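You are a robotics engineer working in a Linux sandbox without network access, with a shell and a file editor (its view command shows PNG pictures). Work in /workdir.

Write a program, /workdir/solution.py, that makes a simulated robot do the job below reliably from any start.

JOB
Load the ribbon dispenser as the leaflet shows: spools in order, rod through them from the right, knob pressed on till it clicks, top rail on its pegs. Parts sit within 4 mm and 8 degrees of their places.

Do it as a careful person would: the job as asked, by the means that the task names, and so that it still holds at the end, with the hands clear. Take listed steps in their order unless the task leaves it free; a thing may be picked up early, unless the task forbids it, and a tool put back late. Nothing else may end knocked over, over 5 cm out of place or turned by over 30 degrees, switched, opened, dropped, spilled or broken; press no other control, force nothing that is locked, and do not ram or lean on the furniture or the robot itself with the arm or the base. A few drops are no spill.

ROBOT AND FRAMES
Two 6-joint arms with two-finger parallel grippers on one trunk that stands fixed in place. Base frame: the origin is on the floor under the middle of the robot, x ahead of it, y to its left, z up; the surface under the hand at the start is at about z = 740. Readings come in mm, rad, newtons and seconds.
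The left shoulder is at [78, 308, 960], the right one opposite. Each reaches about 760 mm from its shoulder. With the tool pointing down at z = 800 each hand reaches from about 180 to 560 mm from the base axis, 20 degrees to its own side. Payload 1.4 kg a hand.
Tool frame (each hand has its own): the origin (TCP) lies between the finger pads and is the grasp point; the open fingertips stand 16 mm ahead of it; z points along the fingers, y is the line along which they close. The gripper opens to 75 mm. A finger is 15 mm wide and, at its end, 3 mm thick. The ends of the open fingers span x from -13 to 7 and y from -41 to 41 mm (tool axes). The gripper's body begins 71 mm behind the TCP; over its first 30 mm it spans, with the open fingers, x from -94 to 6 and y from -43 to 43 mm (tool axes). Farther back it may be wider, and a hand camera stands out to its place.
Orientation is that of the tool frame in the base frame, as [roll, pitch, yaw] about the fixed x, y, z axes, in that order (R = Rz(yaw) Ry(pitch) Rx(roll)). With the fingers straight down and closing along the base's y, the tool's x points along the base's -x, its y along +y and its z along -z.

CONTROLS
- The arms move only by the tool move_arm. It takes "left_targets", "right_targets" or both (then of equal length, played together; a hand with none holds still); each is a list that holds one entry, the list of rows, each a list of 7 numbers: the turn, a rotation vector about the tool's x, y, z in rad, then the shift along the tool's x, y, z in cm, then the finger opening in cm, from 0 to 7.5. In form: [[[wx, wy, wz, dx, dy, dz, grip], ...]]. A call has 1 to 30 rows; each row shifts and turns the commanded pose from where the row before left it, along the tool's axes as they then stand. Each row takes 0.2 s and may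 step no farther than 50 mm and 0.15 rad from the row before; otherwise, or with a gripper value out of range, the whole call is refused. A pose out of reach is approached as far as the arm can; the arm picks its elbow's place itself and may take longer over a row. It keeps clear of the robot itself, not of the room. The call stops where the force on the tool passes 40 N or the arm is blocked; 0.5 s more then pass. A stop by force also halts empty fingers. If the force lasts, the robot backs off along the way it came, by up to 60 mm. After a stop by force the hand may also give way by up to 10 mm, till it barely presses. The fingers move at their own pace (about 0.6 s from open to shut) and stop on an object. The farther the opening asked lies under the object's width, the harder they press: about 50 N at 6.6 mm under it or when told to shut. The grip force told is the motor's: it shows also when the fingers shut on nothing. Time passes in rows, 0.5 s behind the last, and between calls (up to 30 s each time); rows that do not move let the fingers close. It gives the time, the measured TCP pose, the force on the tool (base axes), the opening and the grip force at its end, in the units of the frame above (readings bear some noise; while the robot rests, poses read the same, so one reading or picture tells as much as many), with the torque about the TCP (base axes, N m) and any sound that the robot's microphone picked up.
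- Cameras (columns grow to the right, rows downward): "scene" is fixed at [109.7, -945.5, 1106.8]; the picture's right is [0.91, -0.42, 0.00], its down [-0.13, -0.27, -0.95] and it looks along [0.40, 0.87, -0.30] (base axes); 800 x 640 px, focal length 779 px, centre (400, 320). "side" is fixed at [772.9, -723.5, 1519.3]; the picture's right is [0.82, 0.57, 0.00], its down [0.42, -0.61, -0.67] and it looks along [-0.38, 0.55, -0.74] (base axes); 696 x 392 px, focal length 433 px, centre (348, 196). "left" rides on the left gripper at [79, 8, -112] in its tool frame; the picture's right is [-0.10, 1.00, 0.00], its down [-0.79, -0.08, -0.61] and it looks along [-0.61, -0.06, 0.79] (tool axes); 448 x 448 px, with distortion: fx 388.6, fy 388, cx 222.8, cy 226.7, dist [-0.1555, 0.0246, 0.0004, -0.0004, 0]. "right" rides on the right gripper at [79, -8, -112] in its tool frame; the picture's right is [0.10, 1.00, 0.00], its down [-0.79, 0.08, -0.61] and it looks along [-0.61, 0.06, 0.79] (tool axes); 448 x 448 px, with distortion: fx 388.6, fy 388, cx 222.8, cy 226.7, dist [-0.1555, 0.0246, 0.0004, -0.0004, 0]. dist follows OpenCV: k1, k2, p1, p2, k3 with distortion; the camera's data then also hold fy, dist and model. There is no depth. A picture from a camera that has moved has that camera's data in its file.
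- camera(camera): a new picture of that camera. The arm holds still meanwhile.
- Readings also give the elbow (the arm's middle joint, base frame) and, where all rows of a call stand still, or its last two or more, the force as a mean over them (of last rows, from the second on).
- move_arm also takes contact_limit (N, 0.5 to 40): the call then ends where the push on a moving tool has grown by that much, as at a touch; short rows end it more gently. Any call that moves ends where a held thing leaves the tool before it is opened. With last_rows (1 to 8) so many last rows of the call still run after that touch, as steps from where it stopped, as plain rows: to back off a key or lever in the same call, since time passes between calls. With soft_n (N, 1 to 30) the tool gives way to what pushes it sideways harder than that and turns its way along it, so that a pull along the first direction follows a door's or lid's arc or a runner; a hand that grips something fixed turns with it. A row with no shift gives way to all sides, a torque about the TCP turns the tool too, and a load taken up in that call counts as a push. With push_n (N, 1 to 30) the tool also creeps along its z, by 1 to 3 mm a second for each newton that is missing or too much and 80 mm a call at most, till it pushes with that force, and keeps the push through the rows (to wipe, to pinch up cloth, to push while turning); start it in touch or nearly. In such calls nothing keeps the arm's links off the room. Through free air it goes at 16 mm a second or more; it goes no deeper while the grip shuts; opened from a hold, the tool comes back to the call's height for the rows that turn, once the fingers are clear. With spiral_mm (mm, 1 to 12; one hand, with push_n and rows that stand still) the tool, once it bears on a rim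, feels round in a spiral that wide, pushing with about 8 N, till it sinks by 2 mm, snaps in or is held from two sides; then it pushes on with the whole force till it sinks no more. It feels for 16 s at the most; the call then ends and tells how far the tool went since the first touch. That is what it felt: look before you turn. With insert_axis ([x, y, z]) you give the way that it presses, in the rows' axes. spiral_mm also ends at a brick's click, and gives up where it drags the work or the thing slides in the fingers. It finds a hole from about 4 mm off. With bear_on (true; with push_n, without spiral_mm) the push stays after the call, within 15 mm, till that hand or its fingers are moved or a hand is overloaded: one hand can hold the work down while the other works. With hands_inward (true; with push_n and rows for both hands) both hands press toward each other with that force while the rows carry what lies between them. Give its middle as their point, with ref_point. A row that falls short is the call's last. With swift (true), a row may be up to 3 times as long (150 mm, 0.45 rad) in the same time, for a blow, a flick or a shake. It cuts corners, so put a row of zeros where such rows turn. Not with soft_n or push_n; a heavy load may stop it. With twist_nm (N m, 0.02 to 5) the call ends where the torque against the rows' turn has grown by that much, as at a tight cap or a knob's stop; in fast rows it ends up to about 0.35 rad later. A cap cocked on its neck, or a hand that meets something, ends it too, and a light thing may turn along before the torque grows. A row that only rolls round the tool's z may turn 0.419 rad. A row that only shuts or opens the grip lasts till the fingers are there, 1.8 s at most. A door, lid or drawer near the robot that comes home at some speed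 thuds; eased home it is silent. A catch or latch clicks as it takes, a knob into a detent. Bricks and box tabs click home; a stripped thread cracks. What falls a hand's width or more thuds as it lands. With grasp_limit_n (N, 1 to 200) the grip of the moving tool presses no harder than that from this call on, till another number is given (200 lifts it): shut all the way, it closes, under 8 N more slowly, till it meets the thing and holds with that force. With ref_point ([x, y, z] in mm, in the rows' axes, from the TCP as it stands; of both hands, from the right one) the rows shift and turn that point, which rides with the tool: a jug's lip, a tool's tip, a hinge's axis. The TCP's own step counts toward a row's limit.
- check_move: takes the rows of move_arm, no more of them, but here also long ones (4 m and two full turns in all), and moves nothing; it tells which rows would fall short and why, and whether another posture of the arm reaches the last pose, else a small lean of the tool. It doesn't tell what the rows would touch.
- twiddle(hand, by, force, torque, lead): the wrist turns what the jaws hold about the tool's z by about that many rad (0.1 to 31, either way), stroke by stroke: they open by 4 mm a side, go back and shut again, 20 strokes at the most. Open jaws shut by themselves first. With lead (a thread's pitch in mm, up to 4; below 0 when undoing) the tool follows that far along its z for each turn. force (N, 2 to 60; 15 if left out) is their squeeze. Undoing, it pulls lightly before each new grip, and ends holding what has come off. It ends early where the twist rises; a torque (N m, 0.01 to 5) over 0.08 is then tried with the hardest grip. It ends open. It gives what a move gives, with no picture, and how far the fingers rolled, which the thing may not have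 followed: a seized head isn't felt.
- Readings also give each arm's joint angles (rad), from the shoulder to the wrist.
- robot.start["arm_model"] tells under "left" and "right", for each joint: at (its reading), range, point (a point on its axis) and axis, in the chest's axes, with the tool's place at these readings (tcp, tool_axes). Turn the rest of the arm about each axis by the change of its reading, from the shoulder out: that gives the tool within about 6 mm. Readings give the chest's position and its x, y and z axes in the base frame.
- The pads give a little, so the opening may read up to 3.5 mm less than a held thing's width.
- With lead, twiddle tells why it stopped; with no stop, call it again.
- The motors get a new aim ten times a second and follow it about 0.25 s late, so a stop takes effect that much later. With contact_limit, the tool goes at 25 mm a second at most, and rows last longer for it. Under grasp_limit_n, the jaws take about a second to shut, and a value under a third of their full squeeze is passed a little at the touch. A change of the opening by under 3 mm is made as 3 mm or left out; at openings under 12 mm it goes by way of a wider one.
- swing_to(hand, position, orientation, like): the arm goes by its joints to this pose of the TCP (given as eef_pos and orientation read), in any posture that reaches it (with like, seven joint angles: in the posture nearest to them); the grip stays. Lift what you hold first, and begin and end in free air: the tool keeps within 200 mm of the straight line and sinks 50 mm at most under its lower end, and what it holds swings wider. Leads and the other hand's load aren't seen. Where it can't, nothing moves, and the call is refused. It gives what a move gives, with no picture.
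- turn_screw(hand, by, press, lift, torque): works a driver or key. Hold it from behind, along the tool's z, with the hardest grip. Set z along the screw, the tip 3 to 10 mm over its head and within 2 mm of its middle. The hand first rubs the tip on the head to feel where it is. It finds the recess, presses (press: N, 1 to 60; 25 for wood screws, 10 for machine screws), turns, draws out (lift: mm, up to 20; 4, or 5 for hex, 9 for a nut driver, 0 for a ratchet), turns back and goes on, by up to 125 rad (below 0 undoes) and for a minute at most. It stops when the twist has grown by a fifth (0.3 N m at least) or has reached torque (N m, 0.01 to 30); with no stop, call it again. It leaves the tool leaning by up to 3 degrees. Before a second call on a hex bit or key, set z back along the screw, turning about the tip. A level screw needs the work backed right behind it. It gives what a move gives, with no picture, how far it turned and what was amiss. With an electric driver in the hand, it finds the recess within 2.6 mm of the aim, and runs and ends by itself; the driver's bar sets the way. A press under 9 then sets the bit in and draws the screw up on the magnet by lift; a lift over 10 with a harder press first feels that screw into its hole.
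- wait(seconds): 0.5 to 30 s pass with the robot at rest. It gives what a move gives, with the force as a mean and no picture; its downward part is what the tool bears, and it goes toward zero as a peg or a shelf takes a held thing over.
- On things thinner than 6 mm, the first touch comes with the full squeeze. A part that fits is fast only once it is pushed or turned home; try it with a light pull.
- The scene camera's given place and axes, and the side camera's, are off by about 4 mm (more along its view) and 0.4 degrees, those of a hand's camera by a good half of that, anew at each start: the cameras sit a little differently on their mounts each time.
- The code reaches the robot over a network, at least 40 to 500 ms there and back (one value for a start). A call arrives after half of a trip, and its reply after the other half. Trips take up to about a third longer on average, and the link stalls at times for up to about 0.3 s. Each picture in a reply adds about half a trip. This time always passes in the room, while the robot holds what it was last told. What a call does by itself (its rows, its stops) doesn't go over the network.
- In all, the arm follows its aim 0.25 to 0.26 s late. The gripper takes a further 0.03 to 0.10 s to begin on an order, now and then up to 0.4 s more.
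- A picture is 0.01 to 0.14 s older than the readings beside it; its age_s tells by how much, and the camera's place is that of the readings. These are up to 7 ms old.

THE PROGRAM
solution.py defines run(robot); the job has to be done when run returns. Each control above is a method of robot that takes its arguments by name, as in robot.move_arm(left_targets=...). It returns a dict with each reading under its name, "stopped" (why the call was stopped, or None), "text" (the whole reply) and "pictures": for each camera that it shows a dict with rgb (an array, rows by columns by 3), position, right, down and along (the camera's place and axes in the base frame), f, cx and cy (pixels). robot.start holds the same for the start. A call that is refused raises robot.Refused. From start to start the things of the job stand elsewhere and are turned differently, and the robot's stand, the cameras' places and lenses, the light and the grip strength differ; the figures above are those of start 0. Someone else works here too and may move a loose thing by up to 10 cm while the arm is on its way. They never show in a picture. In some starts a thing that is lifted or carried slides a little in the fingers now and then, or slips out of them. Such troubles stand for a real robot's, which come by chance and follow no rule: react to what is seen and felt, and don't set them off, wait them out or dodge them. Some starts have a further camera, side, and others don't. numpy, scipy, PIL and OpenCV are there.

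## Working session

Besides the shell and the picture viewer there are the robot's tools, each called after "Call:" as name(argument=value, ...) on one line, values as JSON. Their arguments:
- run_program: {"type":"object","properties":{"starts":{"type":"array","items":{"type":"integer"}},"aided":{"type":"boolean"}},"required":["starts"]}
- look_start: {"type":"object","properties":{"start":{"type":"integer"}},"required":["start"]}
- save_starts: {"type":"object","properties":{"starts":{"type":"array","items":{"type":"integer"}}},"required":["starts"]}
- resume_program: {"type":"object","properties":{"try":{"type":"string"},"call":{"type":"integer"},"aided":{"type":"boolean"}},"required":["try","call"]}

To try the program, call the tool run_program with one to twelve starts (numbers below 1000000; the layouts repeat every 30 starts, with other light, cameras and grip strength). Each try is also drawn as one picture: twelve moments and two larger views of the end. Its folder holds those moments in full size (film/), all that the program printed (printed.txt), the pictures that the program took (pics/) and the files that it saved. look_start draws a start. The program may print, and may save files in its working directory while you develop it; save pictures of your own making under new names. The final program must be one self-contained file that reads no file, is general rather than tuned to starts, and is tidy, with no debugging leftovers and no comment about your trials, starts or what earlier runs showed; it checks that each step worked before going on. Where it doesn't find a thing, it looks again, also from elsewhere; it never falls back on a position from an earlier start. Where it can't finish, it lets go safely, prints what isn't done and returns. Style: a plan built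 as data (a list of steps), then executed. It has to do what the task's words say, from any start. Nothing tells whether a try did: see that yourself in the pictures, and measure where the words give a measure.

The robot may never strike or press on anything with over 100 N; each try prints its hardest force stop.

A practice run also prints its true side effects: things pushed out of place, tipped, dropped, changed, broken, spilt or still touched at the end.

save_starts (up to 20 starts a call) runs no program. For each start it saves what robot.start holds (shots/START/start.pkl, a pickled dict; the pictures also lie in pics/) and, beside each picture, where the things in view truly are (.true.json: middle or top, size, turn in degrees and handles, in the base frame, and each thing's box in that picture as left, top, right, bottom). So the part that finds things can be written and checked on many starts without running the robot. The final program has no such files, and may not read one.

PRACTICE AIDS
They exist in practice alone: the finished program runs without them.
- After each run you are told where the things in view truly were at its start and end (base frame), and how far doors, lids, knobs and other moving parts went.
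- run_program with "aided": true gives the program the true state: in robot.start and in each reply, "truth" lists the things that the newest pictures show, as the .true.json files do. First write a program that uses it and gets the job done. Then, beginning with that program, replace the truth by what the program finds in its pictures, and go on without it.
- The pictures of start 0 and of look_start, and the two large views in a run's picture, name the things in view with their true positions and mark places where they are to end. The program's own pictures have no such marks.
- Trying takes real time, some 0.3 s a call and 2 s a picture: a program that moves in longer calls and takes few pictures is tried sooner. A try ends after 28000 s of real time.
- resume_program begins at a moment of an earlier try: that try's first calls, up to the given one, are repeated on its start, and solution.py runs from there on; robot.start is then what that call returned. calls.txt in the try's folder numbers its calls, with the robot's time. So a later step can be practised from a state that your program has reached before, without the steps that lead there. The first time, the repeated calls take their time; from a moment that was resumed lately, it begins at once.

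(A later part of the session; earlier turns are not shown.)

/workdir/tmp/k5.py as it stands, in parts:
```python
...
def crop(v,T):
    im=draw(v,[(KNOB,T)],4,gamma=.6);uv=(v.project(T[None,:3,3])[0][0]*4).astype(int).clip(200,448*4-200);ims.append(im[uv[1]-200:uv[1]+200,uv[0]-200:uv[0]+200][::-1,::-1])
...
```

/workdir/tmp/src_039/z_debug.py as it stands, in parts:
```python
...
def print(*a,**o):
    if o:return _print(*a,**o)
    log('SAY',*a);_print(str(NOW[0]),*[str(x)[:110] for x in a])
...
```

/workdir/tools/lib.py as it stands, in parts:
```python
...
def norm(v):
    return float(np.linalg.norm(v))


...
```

Call:
run_program(starts=[7012,7013,7014,7015,7016,7017,7018,7019,7020])

```text
start 7012: the program ran to its end; ended at 944 s after 320 calls; force stops 0; side effects: none; picture: runs/043_start7012/film.png
truly, at the start (base frame, mm): ribbon dispenser middle [434.0, -114.0, 789.0], turned 137.0 degrees; red satin spool middle [489.0, 146.0, 774.0], turned -76.0 degrees; black satin spool middle [399.0, 91.0, 774.0], turned -75.0 degrees; pink satin spool middle [488.0, 34.0, 774.0], turned -74.0 degrees; green satin spool middle [490.0, 202.0, 774.0], turned -77.0 degrees; white satin spool middle [399.0, 147.0, 774.0], turned -76.0 degrees; blue satin spool middle [489.0, 90.0, 774.0], turned -75.0 degrees; spool rod middle [498.0, -373.0, 766.0], turned 180.0 degrees; red top rail middle [288.0, -371.0, 757.0], turned -91.0 degrees; red end knob middle [298.0, 69.0, 763.0], turned -91.0 degrees; grey project board middle [391.0, -132.0, 753.0], turned -91.0 degrees; yellow satin spool middle [400.0, 203.0, 774.0], turned -77.0 degrees; ribbon dispenser leaflet middle [674.0, -120.0, 873.0], turned -89.0 degrees
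truly, at the end (base frame, mm): ribbon dispenser middle [366.0, -88.0, 789.0], turned -91.0 degrees; red satin spool middle [367.0, -20.0, 786.0], turned 179.0 degrees; black satin spool middle [367.0, -47.0, 786.0], turned 179.0 degrees; pink satin spool middle [366.0, -74.0, 786.0], turned 179.0 degrees; green satin spool middle [367.0, -101.0, 786.0], turned -1.0 degrees; white satin spool middle [366.0, -128.0, 786.0], turned -1.0 degrees; blue satin spool middle [366.0, -157.0, 786.0], turned -1.0 degrees; spool rod middle [366.0, -92.0, 786.0], turned 0.0 degrees; red top rail middle [366.0, -87.0, 824.0], turned -91.0 degrees; red end knob middle [367.0, 16.0, 786.0], turned 0.0 degrees; yellow satin spool middle [400.0, 203.0, 774.0], turned -9.0 degrees; grey project board middle [391.0, -132.0, 753.0], turned -91.0 degrees

start 7013: the program ran to its end; ended at 1100 s after 409 calls; force stops 0; side effects: none; picture: runs/043_start7013/film.png
truly, at the start (base frame, mm): ribbon dispenser middle [350.0, -146.0, 789.0], turned -85.0 degrees; red satin spool middle [404.0, 231.0, 774.0], turned 82.0 degrees; black satin spool middle [315.0, 174.0, 774.0], turned 73.0 degrees; pink satin spool middle [405.0, 119.0, 774.0], turned 66.0 degrees; green satin spool middle [403.0, 287.0, 774.0], turned 90.0 degrees; white satin spool middle [314.0, 230.0, 774.0], turned 81.0 degrees; blue satin spool middle [405.0, 175.0, 774.0], turned 74.0 degrees; spool rod middle [425.0, -288.0, 766.0], turned -179.0 degrees; red top rail middle [215.0, -291.0, 757.0], turned -89.0 degrees; red end knob middle [215.0, 149.0, 763.0], turned -90.0 degrees; grey project board middle [312.0, -49.0, 753.0], turned -89.0 degrees; yellow satin spool middle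 [313.0, 286.0, 774.0], turned 89.0 degrees; ribbon dispenser leaflet middle [616.0, -27.0, 873.0], turned -92.0 degrees
truly, at the end (base frame, mm): ribbon dispenser middle [343.0, -62.0, 789.0], turned -81.0 degrees; red satin spool middle [333.0, 5.0, 786.0], turned 9.0 degrees; black satin spool middle [337.0, -22.0, 786.0], turned 9.0 degrees; pink satin spool middle [341.0, -48.0, 786.0], turned 9.0 degrees; green satin spool middle [345.0, -75.0, 786.0], turned 9.0 degrees; white satin spool middle [350.0, -103.0, 786.0], turned 9.0 degrees; blue satin spool middle [354.0, -129.0, 786.0], turned -171.0 degrees; spool rod middle [343.0, -64.0, 786.0], turned -171.0 degrees; red top rail middle [343.0, -63.0, 824.0], turned -81.0 degrees; red end knob middle [326.0, 42.0, 786.0], turned 9.0 degrees; yellow satin spool middle [314.0, 286.0, 774.0], turned -177.0 degrees; grey basket middle [560.0, -650.0, 780.0], turned 180.0 degrees; red t-shirt middle [569.0, -653.0, 776.0], its own corners (two of the hem, then the upper outer ends) [[565.0, -574.0, 745.0], [573.0, -646.0, 745.0], [471.0, -702.0, 745.0], [646.0, -598.0, 745.0]], the middle of its top edge [547.0, -737.0, 749.0], 20% lying open; grey project board middle [313.0, -49.0, 753.0], turned -89.0 degrees
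put the rail on its pegs: the fingers don't get round the rail

start 7014: the program ran to its end; ended at 835 s after 308 calls; force stops 0; side effects: none; picture: runs/043_start7014/film.png
truly, at the start (base frame, mm): ribbon dispenser middle [452.0, -102.0, 789.0], turned 164.0 degrees; red satin spool middle [586.0, 236.0, 774.0], turned -178.0 degrees; black satin spool middle [493.0, 184.0, 774.0], turned -178.0 degrees; pink satin spool middle [580.0, 124.0, 774.0], turned -178.0 degrees; green satin spool middle [588.0, 292.0, 774.0], turned -178.0 degrees; white satin spool middle [496.0, 240.0, 774.0], turned -178.0 degrees; blue satin spool middle [583.0, 180.0, 774.0], turned -178.0 degrees; spool rod middle [576.0, -283.0, 766.0], turned 178.0 degrees; red top rail middle [367.0, -273.0, 757.0], turned -93.0 degrees; red end knob middle [392.0, 166.0, 763.0], turned -92.0 degrees; grey project board middle [478.0, -38.0, 753.0], turned -93.0 degrees; yellow satin spool middle [498.0, 296.0, 774.0], turned -178.0 degrees
truly, at the end (base frame, mm): ribbon dispenser middle [394.0, -55.0, 789.0], turned -93.0 degrees; red satin spool middle [397.0, 13.0, 786.0], turned 177.0 degrees; black satin spool middle [396.0, -14.0, 786.0], turned 177.0 degrees; pink satin spool middle [395.0, -41.0, 786.0], turned 177.0 degrees; green satin spool middle [393.0, -68.0, 786.0], turned 177.0 degrees; white satin spool middle [391.0, -96.0, 786.0], turned 177.0 degrees; blue satin spool middle [390.0, -122.0, 786.0], turned 177.0 degrees; spool rod middle [393.0, -57.0, 786.0], turned -3.0 degrees; red top rail middle [394.0, -54.0, 824.0], turned -93.0 degrees; red end knob middle [399.0, 50.0, 786.0], turned -3.0 degrees; yellow satin spool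 middle [498.0, 296.0, 774.0], turned -2.0 degrees

start 7015: the program ran to its end; ended at 894 s after 329 calls; force stops 0; side effects: none; picture: runs/043_start7015/film.png
truly, at the start (base frame, mm): ribbon dispenser middle [455.0, -137.0, 789.0], turned 66.0 degrees; red satin spool middle [485.0, 153.0, 774.0], turned -25.0 degrees; black satin spool middle [393.0, 100.0, 774.0], turned -25.0 degrees; pink satin spool middle [481.0, 41.0, 774.0], turned -25.0 degrees; green satin spool middle [487.0, 209.0, 774.0], turned -25.0 degrees; white satin spool middle [395.0, 156.0, 774.0], turned -25.0 degrees; blue satin spool middle [483.0, 97.0, 774.0], turned -25.0 degrees; spool rod middle [482.0, -366.0, 766.0], turned 178.0 degrees; red top rail middle [272.0, -359.0, 757.0], turned -92.0 degrees; red end knob middle [292.0, 81.0, 763.0], turned -93.0 degrees; grey project board middle [380.0, -122.0, 753.0], turned -92.0 degrees; yellow satin spool middle [397.0, 212.0, 774.0], turned -25.0 degrees; ribbon dispenser leaflet middle [695.0, -115.0, 873.0], turned -95.0 degrees
truly, at the end (base frame, mm): ribbon dispenser middle [373.0, -81.0, 789.0], turned -92.0 degrees; red satin spool middle [374.0, -13.0, 786.0], turned 178.0 degrees; black satin spool middle [374.0, -40.0, 786.0], turned -2.0 degrees; pink satin spool middle [373.0, -67.0, 786.0], turned -2.0 degrees; green satin spool middle [372.0, -94.0, 786.0], turned -2.0 degrees; white satin spool middle [372.0, -121.0, 786.0], turned -2.0 degrees; blue satin spool middle [371.0, -148.0, 786.0], turned -2.0 degrees; spool rod middle [373.0, -83.0, 786.0], turned -2.0 degrees; red top rail middle [373.0, -81.0, 824.0], turned -92.0 degrees; red end knob middle [376.0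, 25.0, 786.0], turned -2.0 degrees; yellow satin spool middle [397.0, 212.0, 774.0], turned -5.0 degrees; grey project board middle [380.0, -122.0, 753.0], turned -92.0 degrees

start 7016: the program ran to its end; ended at 965 s after 330 calls; force stops 0; side effects: none; picture: runs/043_start7016/film.png
truly, at the start (base frame, mm): ribbon dispenser middle [402.0, -163.0, 789.0], turned 86.0 degrees; red satin spool middle [449.0, 200.0, 774.0], turned -160.0 degrees; black satin spool middle [361.0, 140.0, 774.0], turned -157.0 degrees; pink satin spool middle [453.0, 88.0, 774.0], turned -154.0 degrees; green satin spool middle [447.0, 256.0, 774.0], turned -162.0 degrees; white satin spool middle [359.0, 196.0, 774.0], turned -160.0 degrees; blue satin spool middle [451.0, 144.0, 774.0], turned -157.0 degrees; spool rod middle [483.0, -318.0, 766.0], turned -178.0 degrees; red top rail middle [274.0, -326.0, 757.0], turned -88.0 degrees; red end knob middle [262.0, 114.0, 763.0], turned -88.0 degrees; yellow satin spool middle [357.0, 252.0, 774.0], turned -162.0 degrees; grey project board middle [365.0, -83.0, 753.0], turned -88.0 degrees
truly, at the end (base frame, mm): ribbon dispenser middle [372.0, -99.0, 789.0], turned -88.0 degrees; red satin spool middle [370.0, -31.0, 786.0], turned 2.0 degrees; black satin spool middle [371.0, -58.0, 786.0], turned 2.0 degrees; pink satin spool middle [372.0, -85.0, 786.0], turned 2.0 degrees; green satin spool middle [372.0, -113.0, 786.0], turned -178.0 degrees; white satin spool middle [373.0, -139.0, 786.0], turned 2.0 degrees; blue satin spool middle [374.0, -166.0, 786.0], turned -178.0 degrees; spool rod middle [372.0, -102.0, 786.0], turned -178.0 degrees; red top rail middle [373.0, -98.0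, 824.0], turned -88.0 degrees; red end knob middle [369.0, 6.0, 786.0], turned -178.0 degrees; yellow satin spool middle [357.0, 252.0, 774.0], turned 2.0 degrees; grey project board middle [365.0, -83.0, 753.0], turned -88.0 degrees; grey basket middle [610.0, -650.0, 780.0], turned -180.0 degrees; red t-shirt middle [620.0, -653.0, 776.0], its own corners (two of the hem, then the upper outer ends) [[615.0, -574.0, 745.0], [623.0, -646.0, 745.0], [521.0, -702.0, 745.0], [696.0, -598.0, 745.0]], the middle of its top edge [597.0, -737.0, 749.0], 20% lying open

start 7017: the program ran to its end; ended at 875 s after 310 calls; force stops 0; side effects: none; picture: runs/043_start7017/film.png
truly, at the start (base frame, mm): ribbon dispenser middle [323.0, -148.0, 789.0], turned -121.0 degrees; red satin spool middle [478.0, 148.0, 774.0], turned -172.0 degrees; black satin spool middle [387.0, 94.0, 774.0], turned -172.0 degrees; pink satin spool middle [475.0, 36.0, 774.0], turned -172.0 degrees; green satin spool middle [479.0, 204.0, 774.0], turned -172.0 degrees; white satin spool middle [388.0, 150.0, 774.0], turned -172.0 degrees; blue satin spool middle [477.0, 92.0, 774.0], turned -172.0 degrees; spool rod middle [481.0, -371.0, 766.0], turned 179.0 degrees; red top rail middle [271.0, -366.0, 757.0], turned -91.0 degrees; red end knob middle [286.0, 73.0, 763.0], turned -90.0 degrees; grey project board middle [377.0, -129.0, 753.0], turned -91.0 degrees; yellow satin spool middle [390.0, 206.0, 774.0], turned -172.0 degrees; ribbon dispenser leaflet middle [714.0, -126.0, 873.0], turned -107.0 degrees
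truly, at the end (base frame, mm): ribbon dispenser middle [368.0, -103.0, 789.0], turned -92.0 degrees; red satin spool middle [370.0, -35.0, 786.0], turned 178.0 degrees; black satin spool middle [370.0, -61.0, 786.0], turned -2.0 degrees; pink satin spool middle [369.0, -88.0, 786.0], turned -2.0 degrees; green satin spool middle [368.0, -115.0, 786.0], turned -2.0 degrees; white satin spool middle [366.0, -143.0, 786.0], turned 178.0 degrees; blue satin spool middle [366.0, -169.0, 786.0], turned -2.0 degrees; spool rod middle [368.0, -106.0, 786.0], turned -2.0 degrees; red top rail middle [369.0, -102.0, 824.0], turned -92.0 degrees; red end knob middle [372.0, 2.0, 786.0], turned -2.0 degrees; yellow satin spool middle [390.0, 206.0, 774.0], turned -173.0 degrees; grey project board middle [377.0, -129.0, 753.0], turned -91.0 degrees

start 7018: the program ran to its end; ended at 948 s after 309 calls; force stops 0; side effects: none; picture: runs/043_start7018/film.png
truly, at the start (base frame, mm): ribbon dispenser middle [323.0, -80.0, 789.0], turned 114.0 degrees; red satin spool middle [474.0, 223.0, 774.0], turned -170.0 degrees; black satin spool middle [386.0, 165.0, 774.0], turned -170.0 degrees; pink satin spool middle [477.0, 111.0, 774.0], turned -170.0 degrees; green satin spool middle [473.0, 279.0, 774.0], turned -170.0 degrees; white satin spool middle [384.0, 221.0, 774.0], turned -170.0 degrees; blue satin spool middle [476.0, 167.0, 774.0], turned -170.0 degrees; spool rod middle [501.0, -296.0, 766.0], turned -178.0 degrees; red top rail middle [291.0, -301.0, 757.0], turned -89.0 degrees; red end knob middle [286.0, 139.0, 763.0], turned -88.0 degrees; yellow satin spool middle [383.0, 277.0, 774.0], turned -170.0 degrees; grey project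 board middle [386.0, -59.0, 753.0], turned -89.0 degrees
truly, at the end (base frame, mm): ribbon dispenser middle [378.0, -106.0, 789.0], turned -88.0 degrees; red satin spool middle [376.0, -38.0, 786.0], turned 2.0 degrees; black satin spool middle [376.0, -65.0, 786.0], turned -178.0 degrees; pink satin spool middle [377.0, -93.0, 786.0], turned -178.0 degrees; green satin spool middle [378.0, -120.0, 786.0], turned -178.0 degrees; white satin spool middle [379.0, -146.0, 786.0], turned 2.0 degrees; blue satin spool middle [380.0, -173.0, 786.0], turned 2.0 degrees; spool rod middle [378.0, -110.0, 786.0], turned 2.0 degrees; red top rail middle [378.0, -106.0, 824.0], turned -88.0 degrees; red end knob middle [375.0, -2.0, 786.0], turned 2.0 degrees; yellow satin spool middle [383.0, 277.0, 774.0], turned 176.0 degrees; grey basket middle [610.0, -650.0, 780.0], turned 180.0 degrees; red t-shirt middle [619.0, -653.0, 776.0], its own corners (two of the hem, then the upper outer ends) [[615.0, -574.0, 745.0], [623.0, -646.0, 745.0], [521.0, -702.0, 745.0], [696.0, -598.0, 745.0]], the middle of its top edge [597.0, -737.0, 749.0], 20% lying open; grey project board middle [386.0, -59.0, 753.0], turned -89.0 degrees

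start 7019: the program ran to its end; ended at 1027 s after 376 calls; force stops 0; side effects: none; picture: runs/043_start7019/film.png
truly, at the start (base frame, mm): ribbon dispenser middle [348.0, -54.0, 789.0], turned 162.0 degrees; red satin spool middle [509.0, 220.0, 774.0], turned -166.0 degrees; black satin spool middle [421.0, 160.0, 774.0], turned -166.0 degrees; pink satin spool middle [514.0, 108.0, 774.0], turned -166.0 degrees; green satin spool middle [507.0, 276.0, 774.0], turned -166.0 degrees; white satin spool middle [419.0, 216.0, 774.0], turned -166.0 degrees; blue satin spool middle [511.0, 164.0, 774.0], turned -166.0 degrees; spool rod middle [545.0, -298.0, 766.0], turned -177.0 degrees; red top rail middle [336.0, -307.0, 757.0], turned -88.0 degrees; red end knob middle [323.0, 133.0, 763.0], turned -86.0 degrees; yellow satin spool middle [417.0, 272.0, 774.0], turned -166.0 degrees; grey project board middle [426.0, -63.0, 753.0], turned -88.0 degrees
truly, at the end (base frame, mm): ribbon dispenser middle [358.0, -75.0, 789.0], turned -87.0 degrees; red satin spool middle [354.0, -8.0, 786.0], turned 3.0 degrees; black satin spool middle [356.0, -34.0, 786.0], turned 3.0 degrees; pink satin spool middle [357.0, -61.0, 786.0], turned 3.0 degrees; green satin spool middle [359.0, -88.0, 786.0], turned -177.0 degrees; white satin spool middle [360.0, -116.0, 786.0], turned -177.0 degrees; blue satin spool middle [362.0, -143.0, 786.0], turned 3.0 degrees; spool rod middle [358.0, -79.0, 786.0], turned -177.0 degrees; red top rail middle [358.0, -76.0, 824.0], turned -87.0 degrees; red end knob middle [352.0, 29.0, 786.0], turned 3.0 degrees; yellow satin spool middle [417.0, 272.0, 774.0], turned 1.0 degrees; grey project board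 middle [426.0, -63.0, 753.0], turned -88.0 degrees
push the rod through: the dispenser isn't where it was seen

start 7020: the program ran to its end; ended at 864 s after 318 calls; force stops 0; side effects: none; picture: runs/043_start7020/film.png
truly, at the start (base frame, mm): ribbon dispenser middle [433.0, -196.0, 789.0], turned 86.0 degrees; red satin spool middle [499.0, 106.0, 774.0], turned -115.0 degrees; black satin spool middle [409.0, 50.0, 774.0], turned -114.0 degrees; pink satin spool middle [498.0, -6.0, 774.0], turned -113.0 degrees; green satin spool middle [499.0, 162.0, 774.0], turned -116.0 degrees; white satin spool middle [409.0, 106.0, 774.0], turned -115.0 degrees; blue satin spool middle [499.0, 50.0, 774.0], turned -114.0 degrees; spool rod middle [513.0, -413.0, 766.0], turned -180.0 degrees; red top rail middle [303.0, -413.0, 757.0], turned -90.0 degrees; red end knob middle [309.0, 27.0, 763.0], turned -90.0 degrees; grey project board middle [403.0, -173.0, 753.0], turned -90.0 degrees; yellow satin spool middle [409.0, 162.0, 774.0], turned -116.0 degrees
truly, at the end (base frame, mm): ribbon dispenser middle [379.0, -101.0, 789.0], turned -91.0 degrees; red satin spool middle [380.0, -33.0, 786.0], turned -1.0 degrees; black satin spool middle [380.0, -60.0, 786.0], turned -1.0 degrees; pink satin spool middle [379.0, -87.0, 786.0], turned -1.0 degrees; green satin spool middle [379.0, -114.0, 786.0], turned -1.0 degrees; white satin spool middle [378.0, -141.0, 786.0], turned -3.0 degrees; blue satin spool middle [378.0, -168.0, 786.0], turned 179.0 degrees; spool rod middle [379.0, -103.0, 786.0], turned -1.0 degrees; red top rail middle [379.0, -101.0, 824.0], turned -91.0 degrees; red end knob middle [381.0, 5.0,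 786.0], turned -1.0 degrees; yellow satin spool middle [409.0, 162.0, 774.0], turned -174.0 degrees; grey project board middle [403.0, -173.0, 753.0], turned -90.0 degrees
```

Call:
run_program(starts=[7021,7022,7023,7024,7025,7026,7027,7028,7029])

```text
start 7021: the program ran to its end; ended at 951 s after 350 calls; force stops 0; side effects: none; picture: runs/044_start7021/film.png
truly, at the start (base frame, mm): ribbon dispenser middle [347.0, -166.0, 789.0], turned 90.0 degrees; red satin spool middle [478.0, 133.0, 774.0], turned -169.0 degrees; black satin spool middle [386.0, 79.0, 774.0], turned -169.0 degrees; pink satin spool middle [475.0, 21.0, 774.0], turned -169.0 degrees; green satin spool middle [479.0, 189.0, 774.0], turned -169.0 degrees; white satin spool middle [388.0, 135.0, 774.0], turned -169.0 degrees; blue satin spool middle [476.0, 77.0, 774.0], turned -169.0 degrees; spool rod middle [480.0, -386.0, 766.0], turned 179.0 degrees; red top rail middle [270.0, -381.0, 757.0], turned -91.0 degrees; red end knob middle [286.0, 59.0, 763.0], turned -91.0 degrees; grey project board middle [376.0, -144.0, 753.0], turned -91.0 degrees; yellow satin spool middle [389.0, 191.0, 774.0], turned -169.0 degrees; ribbon dispenser leaflet middle [707.0, -174.0, 873.0], turned -100.0 degrees
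truly, at the end (base frame, mm): ribbon dispenser middle [367.0, -101.0, 789.0], turned -92.0 degrees; red satin spool middle [369.0, -33.0, 786.0], turned 178.0 degrees; black satin spool middle [368.0, -60.0, 786.0], turned 178.0 degrees; pink satin spool middle [367.0, -87.0, 786.0], turned 178.0 degrees; green satin spool middle [366.0, -113.0, 786.0], turned -2.0 degrees; white satin spool middle [365.0, -141.0, 786.0], turned 178.0 degrees; blue satin spool middle [364.0, -169.0, 786.0], turned -2.0 degrees; spool rod middle [366.0, -105.0, 786.0], turned 178.0 degrees; red top rail middle [367.0, -101.0, 824.0], turned -92.0 degrees; red end knob middle [370.0, 3.0, 786.0], turned -1.0 degrees; yellow satin spool middle [389.0, 191.0, 774.0], turned -155.0 degrees; grey project board middle [376.0, -144.0, 753.0], turned -91.0 degrees
turn the dispenser to face the robot: stopped in row 19 (right hand): the held thing left the tool; the commanded pose is now the measured one

start 7022: the program ran to its end; ended at 980 s after 310 calls; force stops 0; side effects: none; picture: runs/044_start7022/film.png
truly, at the start (base frame, mm): ribbon dispenser middle [410.0, -116.0, 789.0], turned -84.0 degrees; red satin spool middle [462.0, 178.0, 774.0], turned -51.0 degrees; black satin spool middle [371.0, 124.0, 774.0], turned -50.0 degrees; pink satin spool middle [460.0, 66.0, 774.0], turned -49.0 degrees; green satin spool middle [464.0, 234.0, 774.0], turned -52.0 degrees; white satin spool middle [372.0, 180.0, 774.0], turned -51.0 degrees; blue satin spool middle [461.0, 122.0, 774.0], turned -50.0 degrees; spool rod middle [464.0, -342.0, 766.0], turned 179.0 degrees; red top rail middle [255.0, -336.0, 757.0], turned -91.0 degrees; red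 end knob middle [270.0, 103.0, 763.0], turned -92.0 degrees; grey project board middle [360.0, -99.0, 753.0], turned -91.0 degrees; yellow satin spool middle [374.0, 236.0, 774.0], turned -52.0 degrees; ribbon dispenser leaflet middle [670.0, 79.0, 873.0], turned -87.0 degrees
truly, at the end (base frame, mm): ribbon dispenser middle [382.0, -85.0, 789.0], turned -91.0 degrees; red satin spool middle [383.0, -17.0, 786.0], turned 179.0 degrees; black satin spool middle [383.0, -44.0, 786.0], turned 179.0 degrees; pink satin spool middle [382.0, -71.0, 786.0], turned -1.0 degrees; green satin spool middle [382.0, -99.0, 786.0], turned -1.0 degrees; white satin spool middle [381.0, -126.0, 786.0], turned 179.0 degrees; blue satin spool middle [380.0, -152.0, 786.0], turned 179.0 degrees; spool rod middle [382.0, -87.0, 786.0], turned -1.0 degrees; red top rail middle [382.0, -86.0, 824.0], turned -91.0 degrees; red end knob middle [384.0, 21.0, 786.0], turned -1.0 degrees; yellow satin spool middle [374.0, 236.0, 774.0], turned -14.0 degrees; grey project board middle [361.0, -99.0, 753.0], turned -91.0 degrees; grey basket middle [610.0, -650.0, 780.0], turned 180.0 degrees; red t-shirt middle [619.0, -653.0, 776.0], its own corners (two of the hem, then the upper outer ends) [[615.0, -574.0, 745.0], [623.0, -646.0, 745.0], [521.0, -702.0, 745.0], [696.0, -598.0, 745.0]], the middle of its top edge [597.0, -737.0, 749.0], 20% lying open; ribbon dispenser leaflet middle [670.0, 79.0, 873.0], turned -87.0 degrees

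start 7023: the program ran to its end; ended at 887 s after 306 calls; force stops 0; side effects: none; picture: runs/044_start7023/film.png
truly, at the start (base frame, mm): ribbon dispenser middle [443.0, -31.0, 789.0], turned -3.0 degrees; red satin spool middle [570.0, 272.0, 774.0], turned -167.0 degrees; black satin spool middle [482.0, 212.0, 774.0], turned -167.0 degrees; pink satin spool middle [574.0, 160.0, 774.0], turned -167.0 degrees; green satin spool middle [568.0, 328.0, 774.0], turned -167.0 degrees; white satin spool middle [480.0, 268.0, 774.0], turned -167.0 degrees; blue satin spool middle [572.0, 216.0, 774.0], turned -167.0 degrees; spool rod middle [604.0, -246.0, 766.0], turned -178.0 degrees; red top rail middle [394.0, -254.0, 757.0], turned -88.0 degrees; red end knob middle [383.0, 186.0, 763.0], turned -87.0 degrees; grey project board middle [485.0, -11.0, 753.0], turned -88.0 degrees; yellow satin spool middle [478.0, 324.0, 774.0], turned -167.0 degrees
truly, at the end (base frame, mm): ribbon dispenser middle [387.0, -30.0, 789.0], turned -89.0 degrees; red satin spool middle [385.0, 38.0, 786.0], turned -179.0 degrees; black satin spool middle [386.0, 11.0, 786.0], turned -179.0 degrees; pink satin spool middle [387.0, -18.0, 786.0], turned 1.0 degrees; green satin spool middle [387.0, -44.0, 786.0], turned 1.0 degrees; white satin spool middle [388.0, -70.0, 786.0], turned -179.0 degrees; blue satin spool middle [389.0, -97.0, 786.0], turned 1.0 degrees; spool rod middle [387.0, -34.0, 786.0], turned 1.0 degrees; red top rail middle [388.0, -30.0, 824.0], turned -89.0 degrees; red end knob middle [385.0, 74.0, 786.0], turned 1.0 degrees; yellow satin spool middle [478.0, 324.0, 774.0], turned 2.0 degrees

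start 7024: the program ran to its end; ended at 856 s after 317 calls; force stops 0; side effects: none; picture: runs/044_start7024/film.png
truly, at the start (base frame, mm): ribbon dispenser middle [441.0, -36.0, 789.0], turned 126.0 degrees; red satin spool middle [476.0, 231.0, 774.0], turned -50.0 degrees; black satin spool middle [387.0, 173.0, 774.0], turned -50.0 degrees; pink satin spool middle [478.0, 119.0, 774.0], turned -49.0 degrees; green satin spool middle [474.0, 287.0, 774.0], turned -51.0 degrees; white satin spool middle [386.0, 229.0, 774.0], turned -50.0 degrees; blue satin spool middle [477.0, 175.0, 774.0], turned -50.0 degrees; spool rod middle [500.0, -288.0, 766.0], turned -179.0 degrees; red top rail middle [291.0, -292.0, 757.0], turned -89.0 degrees; red end knob middle [287.0, 148.0, 763.0], turned -90.0 degrees; yellow satin spool middle [384.0, 285.0, 774.0], turned -51.0 degrees; grey project board middle [386.0, -50.0, 753.0], turned -89.0 degrees; ribbon dispenser leaflet middle [714.0, 56.0, 873.0], turned -92.0 degrees
truly, at the end (base frame, mm): ribbon dispenser middle [362.0, -82.0, 789.0], turned -89.0 degrees; red satin spool middle [361.0, -13.0, 786.0], turned 1.0 degrees; black satin spool middle [361.0, -40.0, 786.0], turned 1.0 degrees; pink satin spool middle [362.0, -67.0, 786.0], turned 1.0 degrees; green satin spool middle [362.0, -94.0, 786.0], turned -179.0 degrees; white satin spool middle [363.0, -121.0, 786.0], turned 1.0 degrees; blue satin spool middle [363.0, -149.0, 786.0], turned -179.0 degrees; spool rod middle [362.0, -83.0, 786.0], turned -179.0 degrees; red top rail middle [362.0, -82.0, 824.0], turned -89.0 degrees; red end knob middle [360.0, 25.0, 786.0], turned -179.0 degrees; yellow satin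 spool middle [384.0, 285.0, 774.0], turned 3.0 degrees; grey basket middle [610.0, -600.0, 780.0], turned -180.0 degrees; red t-shirt middle [620.0, -603.0, 776.0], its own corners (two of the hem, then the upper outer ends) [[615.0, -524.0, 745.0], [623.0, -596.0, 745.0], [521.0, -652.0, 745.0], [696.0, -548.0, 745.0]], the middle of its top edge [597.0, -687.0, 749.0], 20% lying open; grey project board middle [386.0, -50.0, 753.0], turned -89.0 degrees

start 7025: the program ran to its end; ended at 1206 s after 372 calls; force stops 0; side effects: none; picture: runs/044_start7025/film.png
truly, at the start (base frame, mm): ribbon dispenser middle [461.0, -154.0, 789.0], turned 36.0 degrees; red satin spool middle [483.0, 127.0, 774.0], turned -27.0 degrees; black satin spool middle [393.0, 72.0, 774.0], turned -26.0 degrees; pink satin spool middle [482.0, 15.0, 774.0], turned -26.0 degrees; green satin spool middle [484.0, 183.0, 774.0], turned -27.0 degrees; white satin spool middle [393.0, 128.0, 774.0], turned -27.0 degrees; blue satin spool middle [483.0, 71.0, 774.0], turned -26.0 degrees; spool rod middle [494.0, -392.0, 766.0], turned 180.0 degrees; red top rail middle [284.0, -390.0, 757.0], turned -90.0 degrees; red end knob middle [293.0, 50.0, 763.0], turned -92.0 degrees; grey project board middle [386.0, -151.0, 753.0], turned -90.0 degrees; yellow satin spool middle [394.0, 184.0, 774.0], turned -27.0 degrees; ribbon dispenser leaflet middle [714.0, -42.0, 873.0], turned -88.0 degrees
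truly, at the end (base frame, mm): ribbon dispenser middle [375.0, -93.0, 789.0], turned -90.0 degrees; red satin spool middle [376.0, -25.0, 786.0], turned 0.0 degrees; black satin spool middle [376.0, -52.0, 786.0], turned 0.0 degrees; pink satin spool middle [375.0, -79.0, 786.0], turned 0.0 degrees; green satin spool middle [375.0, -106.0, 786.0], turned 180.0 degrees; white satin spool middle [375.0, -133.0, 786.0], turned 180.0 degrees; blue satin spool middle [375.0, -160.0, 786.0], turned 180.0 degrees; spool rod middle [375.0, -95.0, 786.0], turned 0.0 degrees; red top rail middle [376.0, -93.0, 824.0], turned -90.0 degrees; red end knob middle [376.0, 13.0, 786.0], turned 0.0 degrees; yellow satin spool middle [394.0, 184.0, 774.0], turned -158.0 degrees; grey project board middle [386.0, -151.0, 753.0], turned -90.0 degrees
turn the dispenser to face the robot: stopped in row 27 (right hand): the held thing left the tool; the commanded pose is now the measured one

start 7026: the program ran to its end; ended at 848 s after 318 calls; force stops 0; side effects: none; picture: runs/044_start7026/film.png
truly, at the start (base frame, mm): ribbon dispenser middle [335.0, -41.0, 789.0], turned 124.0 degrees; red satin spool middle [475.0, 229.0, 774.0], turned -162.0 degrees; black satin spool middle [386.0, 170.0, 774.0], turned -162.0 degrees; pink satin spool middle [478.0, 117.0, 774.0], turned -162.0 degrees; green satin spool middle [473.0, 285.0, 774.0], turned -162.0 degrees; white satin spool middle [385.0, 226.0, 774.0], turned -162.0 degrees; blue satin spool middle [476.0, 173.0, 774.0], turned -162.0 degrees; spool rod middle [505.0, -290.0, 766.0], turned -178.0 degrees; red top rail middle [295.0, -296.0, 757.0], turned -88.0 degrees; red end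 knob middle [287.0, 144.0, 763.0], turned -87.0 degrees; grey project board middle [388.0, -53.0, 753.0], turned -88.0 degrees; yellow satin spool middle [383.0, 282.0, 774.0], turned -162.0 degrees
truly, at the end (base frame, mm): ribbon dispenser middle [364.0, -85.0, 789.0], turned -88.0 degrees; red satin spool middle [362.0, -16.0, 786.0], turned 2.0 degrees; black satin spool middle [363.0, -44.0, 786.0], turned 2.0 degrees; pink satin spool middle [363.0, -71.0, 786.0], turned -178.0 degrees; green satin spool middle [364.0, -98.0, 786.0], turned -178.0 degrees; white satin spool middle [365.0, -125.0, 786.0], turned -178.0 degrees; blue satin spool middle [366.0, -153.0, 786.0], turned -178.0 degrees; spool rod middle [364.0, -87.0, 786.0], turned -178.0 degrees; red top rail middle [364.0, -85.0, 824.0], turned -88.0 degrees; red end knob middle [360.0, 21.0, 786.0], turned 2.0 degrees; yellow satin spool middle [383.0, 282.0, 774.0], turned 175.0 degrees; grey basket middle [610.0, -600.0, 780.0], turned -180.0 degrees; red t-shirt middle [620.0, -603.0, 776.0], its own corners (two of the hem, then the upper outer ends) [[615.0, -524.0, 745.0], [623.0, -596.0, 745.0], [521.0, -652.0, 745.0], [696.0, -548.0, 745.0]], the middle of its top edge [597.0, -687.0, 749.0], 20% lying open; grey project board middle [388.0, -53.0, 753.0], turned -88.0 degrees

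start 7027: the program ran to its end; ended at 903 s after 333 calls; force stops 0; side effects: none; picture: runs/044_start7027/film.png
truly, at the start (base frame, mm): ribbon dispenser middle [422.0, -130.0, 789.0], turned 56.0 degrees; red satin spool middle [541.0, 132.0, 774.0], turned -158.0 degrees; black satin spool middle [450.0, 78.0, 774.0], turned -158.0 degrees; pink satin spool middle [538.0, 20.0, 774.0], turned -158.0 degrees; green satin spool middle [543.0, 188.0, 774.0], turned -158.0 degrees; white satin spool middle [451.0, 134.0, 774.0], turned -158.0 degrees; blue satin spool middle [540.0, 76.0, 774.0], turned -158.0 degrees; spool rod middle [540.0, -388.0, 766.0], turned 179.0 degrees; red top rail middle [330.0, -381.0, 757.0], turned -92.0 degrees; red end knob middle [349.0, 59.0, 763.0], turned -91.0 degrees; grey project board middle [438.0, -144.0, 753.0], turned -92.0 degrees; yellow satin spool middle [453.0, 190.0, 774.0], turned -158.0 degrees
truly, at the end (base frame, mm): ribbon dispenser middle [370.0, -84.0, 789.0], turned -92.0 degrees; red satin spool middle [372.0, -16.0, 786.0], turned -2.0 degrees; black satin spool middle [371.0, -43.0, 786.0], turned -2.0 degrees; pink satin spool middle [370.0, -70.0, 786.0], turned 178.0 degrees; green satin spool middle [370.0, -96.0, 786.0], turned 178.0 degrees; white satin spool middle [369.0, -125.0, 786.0], turned -2.0 degrees; blue satin spool middle [368.0, -150.0, 786.0], turned -2.0 degrees; spool rod middle [370.0, -85.0, 786.0], turned -2.0 degrees; red top rail middle [370.0, -84.0, 824.0], turned -92.0 degrees; red end knob middle [373.0, 23.0, 786.0], turned -2.0 degrees; yellow satin spool middle [453.0, 190.0, 774.0], turned -13.0 degrees; grey project board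 middle [438.0, -144.0, 753.0], turned -92.0 degrees

start 7028: the program ran to its end; ended at 981 s after 356 calls; force stops 0; side effects: none; picture: runs/044_start7028/film.png
truly, at the start (base frame, mm): ribbon dispenser middle [463.0, -60.0, 789.0], turned 172.0 degrees; red satin spool middle [579.0, 255.0, 774.0], turned -168.0 degrees; black satin spool middle [491.0, 196.0, 774.0], turned -168.0 degrees; pink satin spool middle [582.0, 143.0, 774.0], turned -168.0 degrees; green satin spool middle [578.0, 311.0, 774.0], turned -168.0 degrees; white satin spool middle [489.0, 252.0, 774.0], turned -168.0 degrees; blue satin spool middle [581.0, 199.0, 774.0], turned -168.0 degrees; spool rod middle [607.0, -264.0, 766.0], turned -178.0 degrees; red top rail middle [398.0, -269.0, 757.0], turned -89.0 degrees; red end knob middle [391.0, 171.0, 763.0], turned -88.0 degrees; grey project board middle [491.0, -27.0, 753.0], turned -89.0 degrees; yellow satin spool middle [488.0, 308.0, 774.0], turned -168.0 degrees
truly, at the end (base frame, mm): ribbon dispenser middle [393.0, -48.0, 789.0], turned -89.0 degrees; red satin spool middle [392.0, 19.0, 786.0], turned -179.0 degrees; black satin spool middle [393.0, -8.0, 786.0], turned -179.0 degrees; pink satin spool middle [393.0, -35.0, 786.0], turned -179.0 degrees; green satin spool middle [394.0, -62.0, 786.0], turned -179.0 degrees; white satin spool middle [394.0, -88.0, 786.0], turned 1.0 degrees; blue satin spool middle [395.0, -116.0, 786.0], turned -179.0 degrees; spool rod middle [394.0, -51.0, 786.0], turned 1.0 degrees; red top rail middle [393.0, -48.0, 824.0], turned -89.0 degrees; red end knob middle [391.0, 57.0, 786.0], turned 1.0 degrees; yellow satin spool middle [488.0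, 308.0, 774.0], turned 1.0 degrees

start 7029: the program ran to its end; ended at 915 s after 331 calls; force stops 0; side effects: none; picture: runs/044_start7029/film.png
truly, at the start (base frame, mm): ribbon dispenser middle [468.0, -220.0, 789.0], turned -171.0 degrees; red satin spool middle [518.0, 72.0, 774.0], turned -77.0 degrees; black satin spool middle [429.0, 14.0, 774.0], turned -76.0 degrees; pink satin spool middle [520.0, -40.0, 774.0], turned -75.0 degrees; green satin spool middle [516.0, 128.0, 774.0], turned -78.0 degrees; white satin spool middle [428.0, 70.0, 774.0], turned -77.0 degrees; blue satin spool middle [519.0, 16.0, 774.0], turned -76.0 degrees; spool rod middle [543.0, -447.0, 766.0], turned -179.0 degrees; red top rail middle [333.0, -451.0, 757.0], turned -89.0 degrees; red end knob middle [329.0, -11.0, 763.0], turned -89.0 degrees; grey project board middle [428.0, -209.0, 753.0], turned -89.0 degrees; yellow satin spool middle [426.0, 126.0, 774.0], turned -78.0 degrees
truly, at the end (base frame, mm): ribbon dispenser middle [345.0, -155.0, 789.0], turned -89.0 degrees; red satin spool middle [344.0, -87.0, 786.0], turned -179.0 degrees; black satin spool middle [344.0, -114.0, 786.0], turned -179.0 degrees; pink satin spool middle [345.0, -141.0, 786.0], turned -179.0 degrees; green satin spool middle [345.0, -169.0, 786.0], turned -179.0 degrees; white satin spool middle [346.0, -195.0, 786.0], turned 1.0 degrees; blue satin spool middle [346.0, -222.0, 786.0], turned -179.0 degrees; spool rod middle [345.0, -159.0, 786.0], turned 1.0 degrees; red top rail middle [345.0, -154.0, 824.0], turned 91.0 degrees; red end knob middle [343.0, -51.0, 786.0], turned 1.0 degrees; yellow satin spool middle [426.0, 126.0, 774.0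], turned -179.0 degrees; grey project board middle [428.0, -209.0, 753.0], turned -89.0 degrees
```

```bash
cd /workdir; python3 - <<'E'
import numpy as np, glob
from PIL import Image, ImageDraw
R={7012:((366,-88,-91),[(367,-20),(367,-47),(366,-74),(367,-101),(366,-128),(366,-157),(366,-92),(366,-87),(367,16)]),
7013:((343,-62,-81),[(333,5),(337,-22),(341,-48),(345,-75),(350,-103),(354,-129),(343,-64),(343,-63),(326,42)]),
7014:((394,-55,-93),[(397,13),(396,-14),(395,-41),(393,-68),(391,-96),(390,-122),(393,-57),(394,-54),(399,50)]),
7015:((373,-81,-92),[(374,-13),(374,-40),(373,-67),(372,-94),(372,-121),(371,-148),(373,-83),(373,-81),(376,25)]),
7016:((372,-99,-88),[(370,-31),(371,-58),(372,-85),(372,-113),(373,-139),(374,-166),(372,-102),(373,-98),(369,6)]),
7017:((368,-103,-92),[(370,-35),(370,-61),(369,-88),(368,-115),(366,-143),(366,-169),(368,-106),(369,-102),(372,2)]),
7018:((378,-106,-88),[(376,-38),(376,-65),(377,-93),(378,-120),(379,-146),(380,-173),(378,-110),(378,-106),(375,-2)]),
7019:((358,-75,-87),[(354,-8),(356,-34),(357,-61),(359,-88),(360,-116),(362,-143),(358,-79),(358,-76),(352,29)]),
7020:((379,-101,-91),[(380,-33),(380,-60),(379,-87),(379,-114),(378,-141),(378,-168),(379,-103),(379,-101),(381,5)]),
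7021:((367,-101,-92),[(369,-33),(368,-60),(367,-87),(366,-113),(365,-141),(364,-169),(366,-105),(367,-101),(370,3)]),
7022:((382,-85,-91),[(383,-17),(383,-44),(382,-71),(382,-99),(381,-126),(380,-152),(382,-87),(382,-86),(384,21)]),
7023:((387,-30,-89),[(385,38),(386,11),(387,-18),(387,-44),(388,-70),(389,-97),(387,-34),(388,-30),(385,74)]),
7024:((362,-82,-89),[(361,-13),(361,-40),(362,-67),(362,-94),(363,-121),(363,-149),(362,-83),(362,-82),(360,25)]),
7025:((375,-93,-90),[(376,-25),(376,-52),(375,-79),(375,-106),(375,-133),(375,-160),(375,-95),(376,-93),(376,13)]),
7026:((364,-85,-88),[(362,-16),(363,-44),(363,-71),(364,-98),(365,-125),(366,-153),(364,-87),(364,-85),(360,21)]),
7027:((370,-84,-92),[(372,-16),(371,-43),(370,-70),(370,-96),(369,-125),(368,-150),(370,-85),(370,-84),(373,23)]),
7028:((393,-48,-89),[(392,19),(393,-8),(393,-35),(394,-62),(394,-88),(395,-116),(394,-51),(393,-48),(391,57)]),
7029:((345,-155,-89),[(344,-87),(344,-114),(345,-141),(345,-169),(346,-195),(346,-222),(345,-159),(345,-154),(343,-51)])}
seat=np.array([67.5,40.5,13.5,-13.5,-40.5,-67.5,-2.5,0,105.5])
for k,((x,y,a),P) in R.items():
    a=np.radians(a+90);d=np.array(P)-(x,y);l=np.c_[d@(np.cos(a),np.sin(a)),d@(-np.sin(a),np.cos(a))-seat]
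    print(k,'worst %.1f'%np.linalg.norm(l,axis=1).max(),end='; ')
W=Image.new('RGB',(6*250,3*250))
for i,s in enumerate(R):
    f=sorted(glob.glob(f'runs/04[34]_start{s}/pics/*left.png'))[-1]
    im=Image.open(f).convert('RGB').crop((84,0,364,280)).resize((250,250),Image.LANCZOS)
    ImageDraw.Draw(im).text((4,4),f'{s}',fill=(255,255,0));W.paste(im,(i%6*250,i//6*250))
W.save('tmp/ends_043.png')
W=Image.new('RGB',(3*448,2*448))
for j,s in enumerate((7028,7029)):
    fs=sorted(glob.glob(f'runs/044_start{s}/pics/*right.png'));print(len(fs))
    for i,f in enumerate((fs[-7],fs[-2],fs[-1])):
        im=Image.open(f).convert('RGB');ImageDraw.Draw(im).text((4,4),f'{s} {f[-13:]}',fill=(255,255,0));W.paste(im,(i*448,j*448))
W.save('tmp/rail_044.png')
E
```

```text
7012 worst 1.9; 7013 worst 1.2; 7014 worst 1.0; 7015 worst 1.5; 7016 worst 1.4; 7017 worst 1.6; 7018 worst 1.6; 7019 worst 1.5; 7020 worst 0.6; 7021 worst 1.8; 7022 worst 1.0; 7023 worst 1.5; 7024 worst 1.5; 7025 worst 1.1; 7026 worst 1.6; 7027 worst 1.7; 7028 worst 1.1; 7029 worst 1.5; 27
23
```

View /workdir/tmp/ends_043.png

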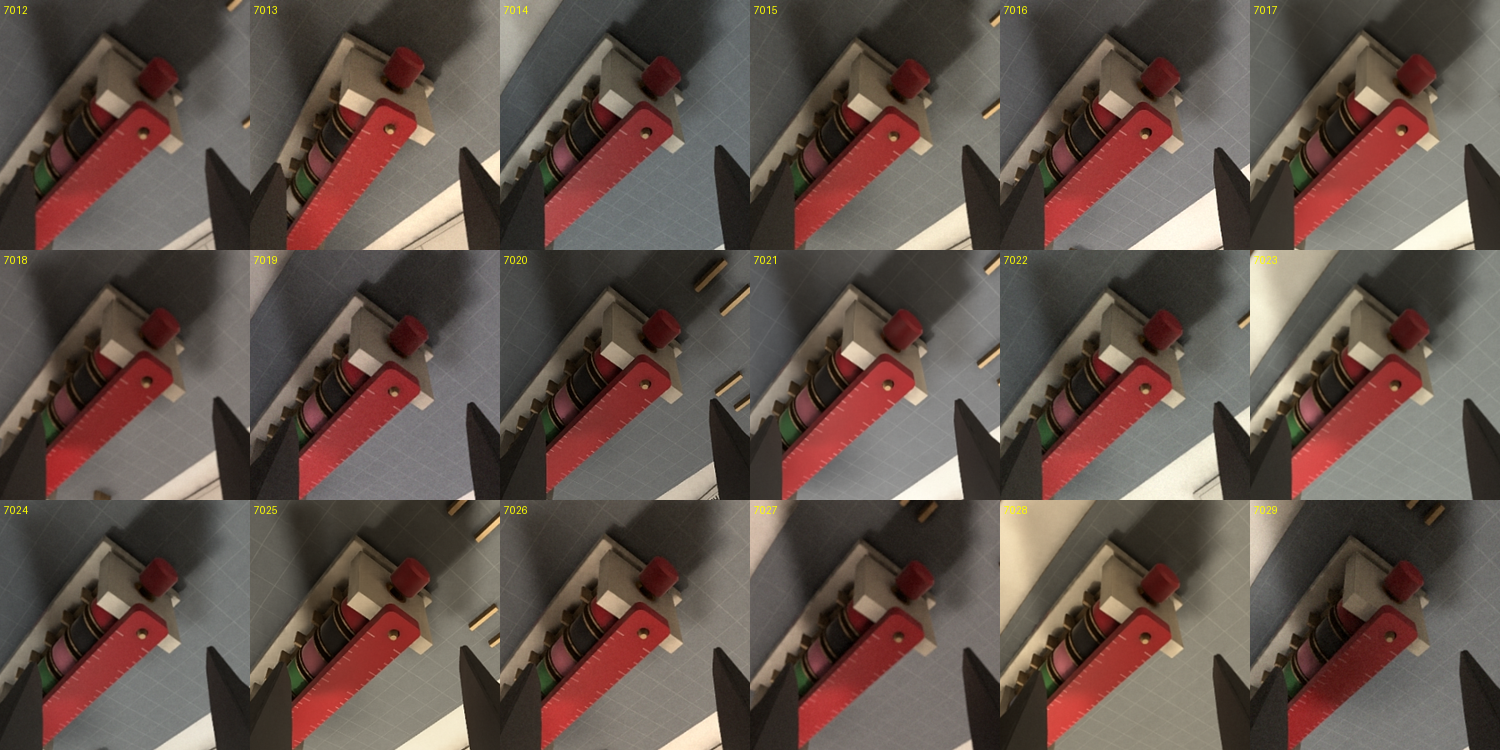

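View /workdir/tmp/rail_044.png

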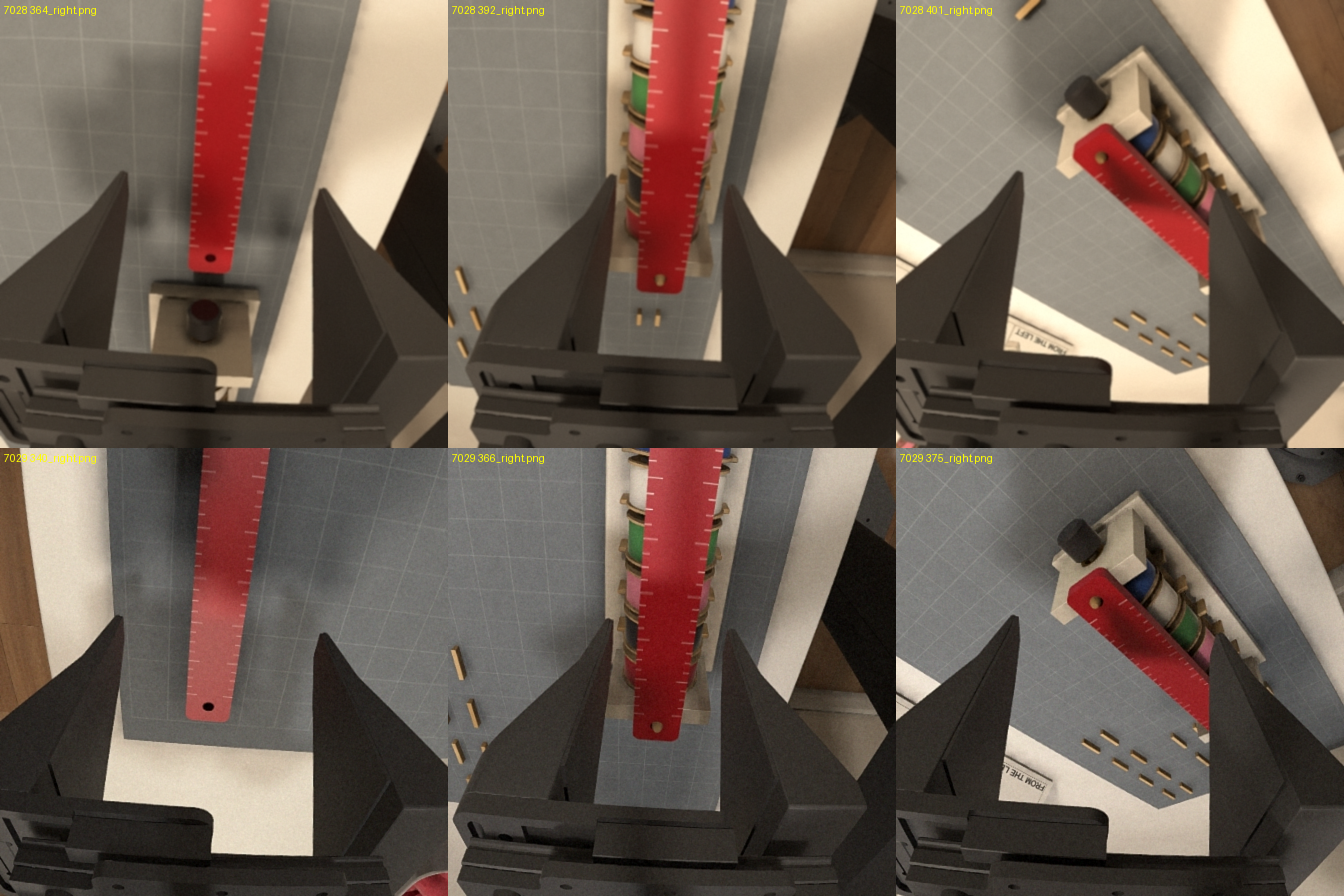

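```bash
cd /workdir && cmp solution.py runs/044_start7029/solution.py && cmp solution.py runs/042_start7000/solution.py && echo "solution.py is the file that ran"
```

```text
solution.py is the file that ran
```

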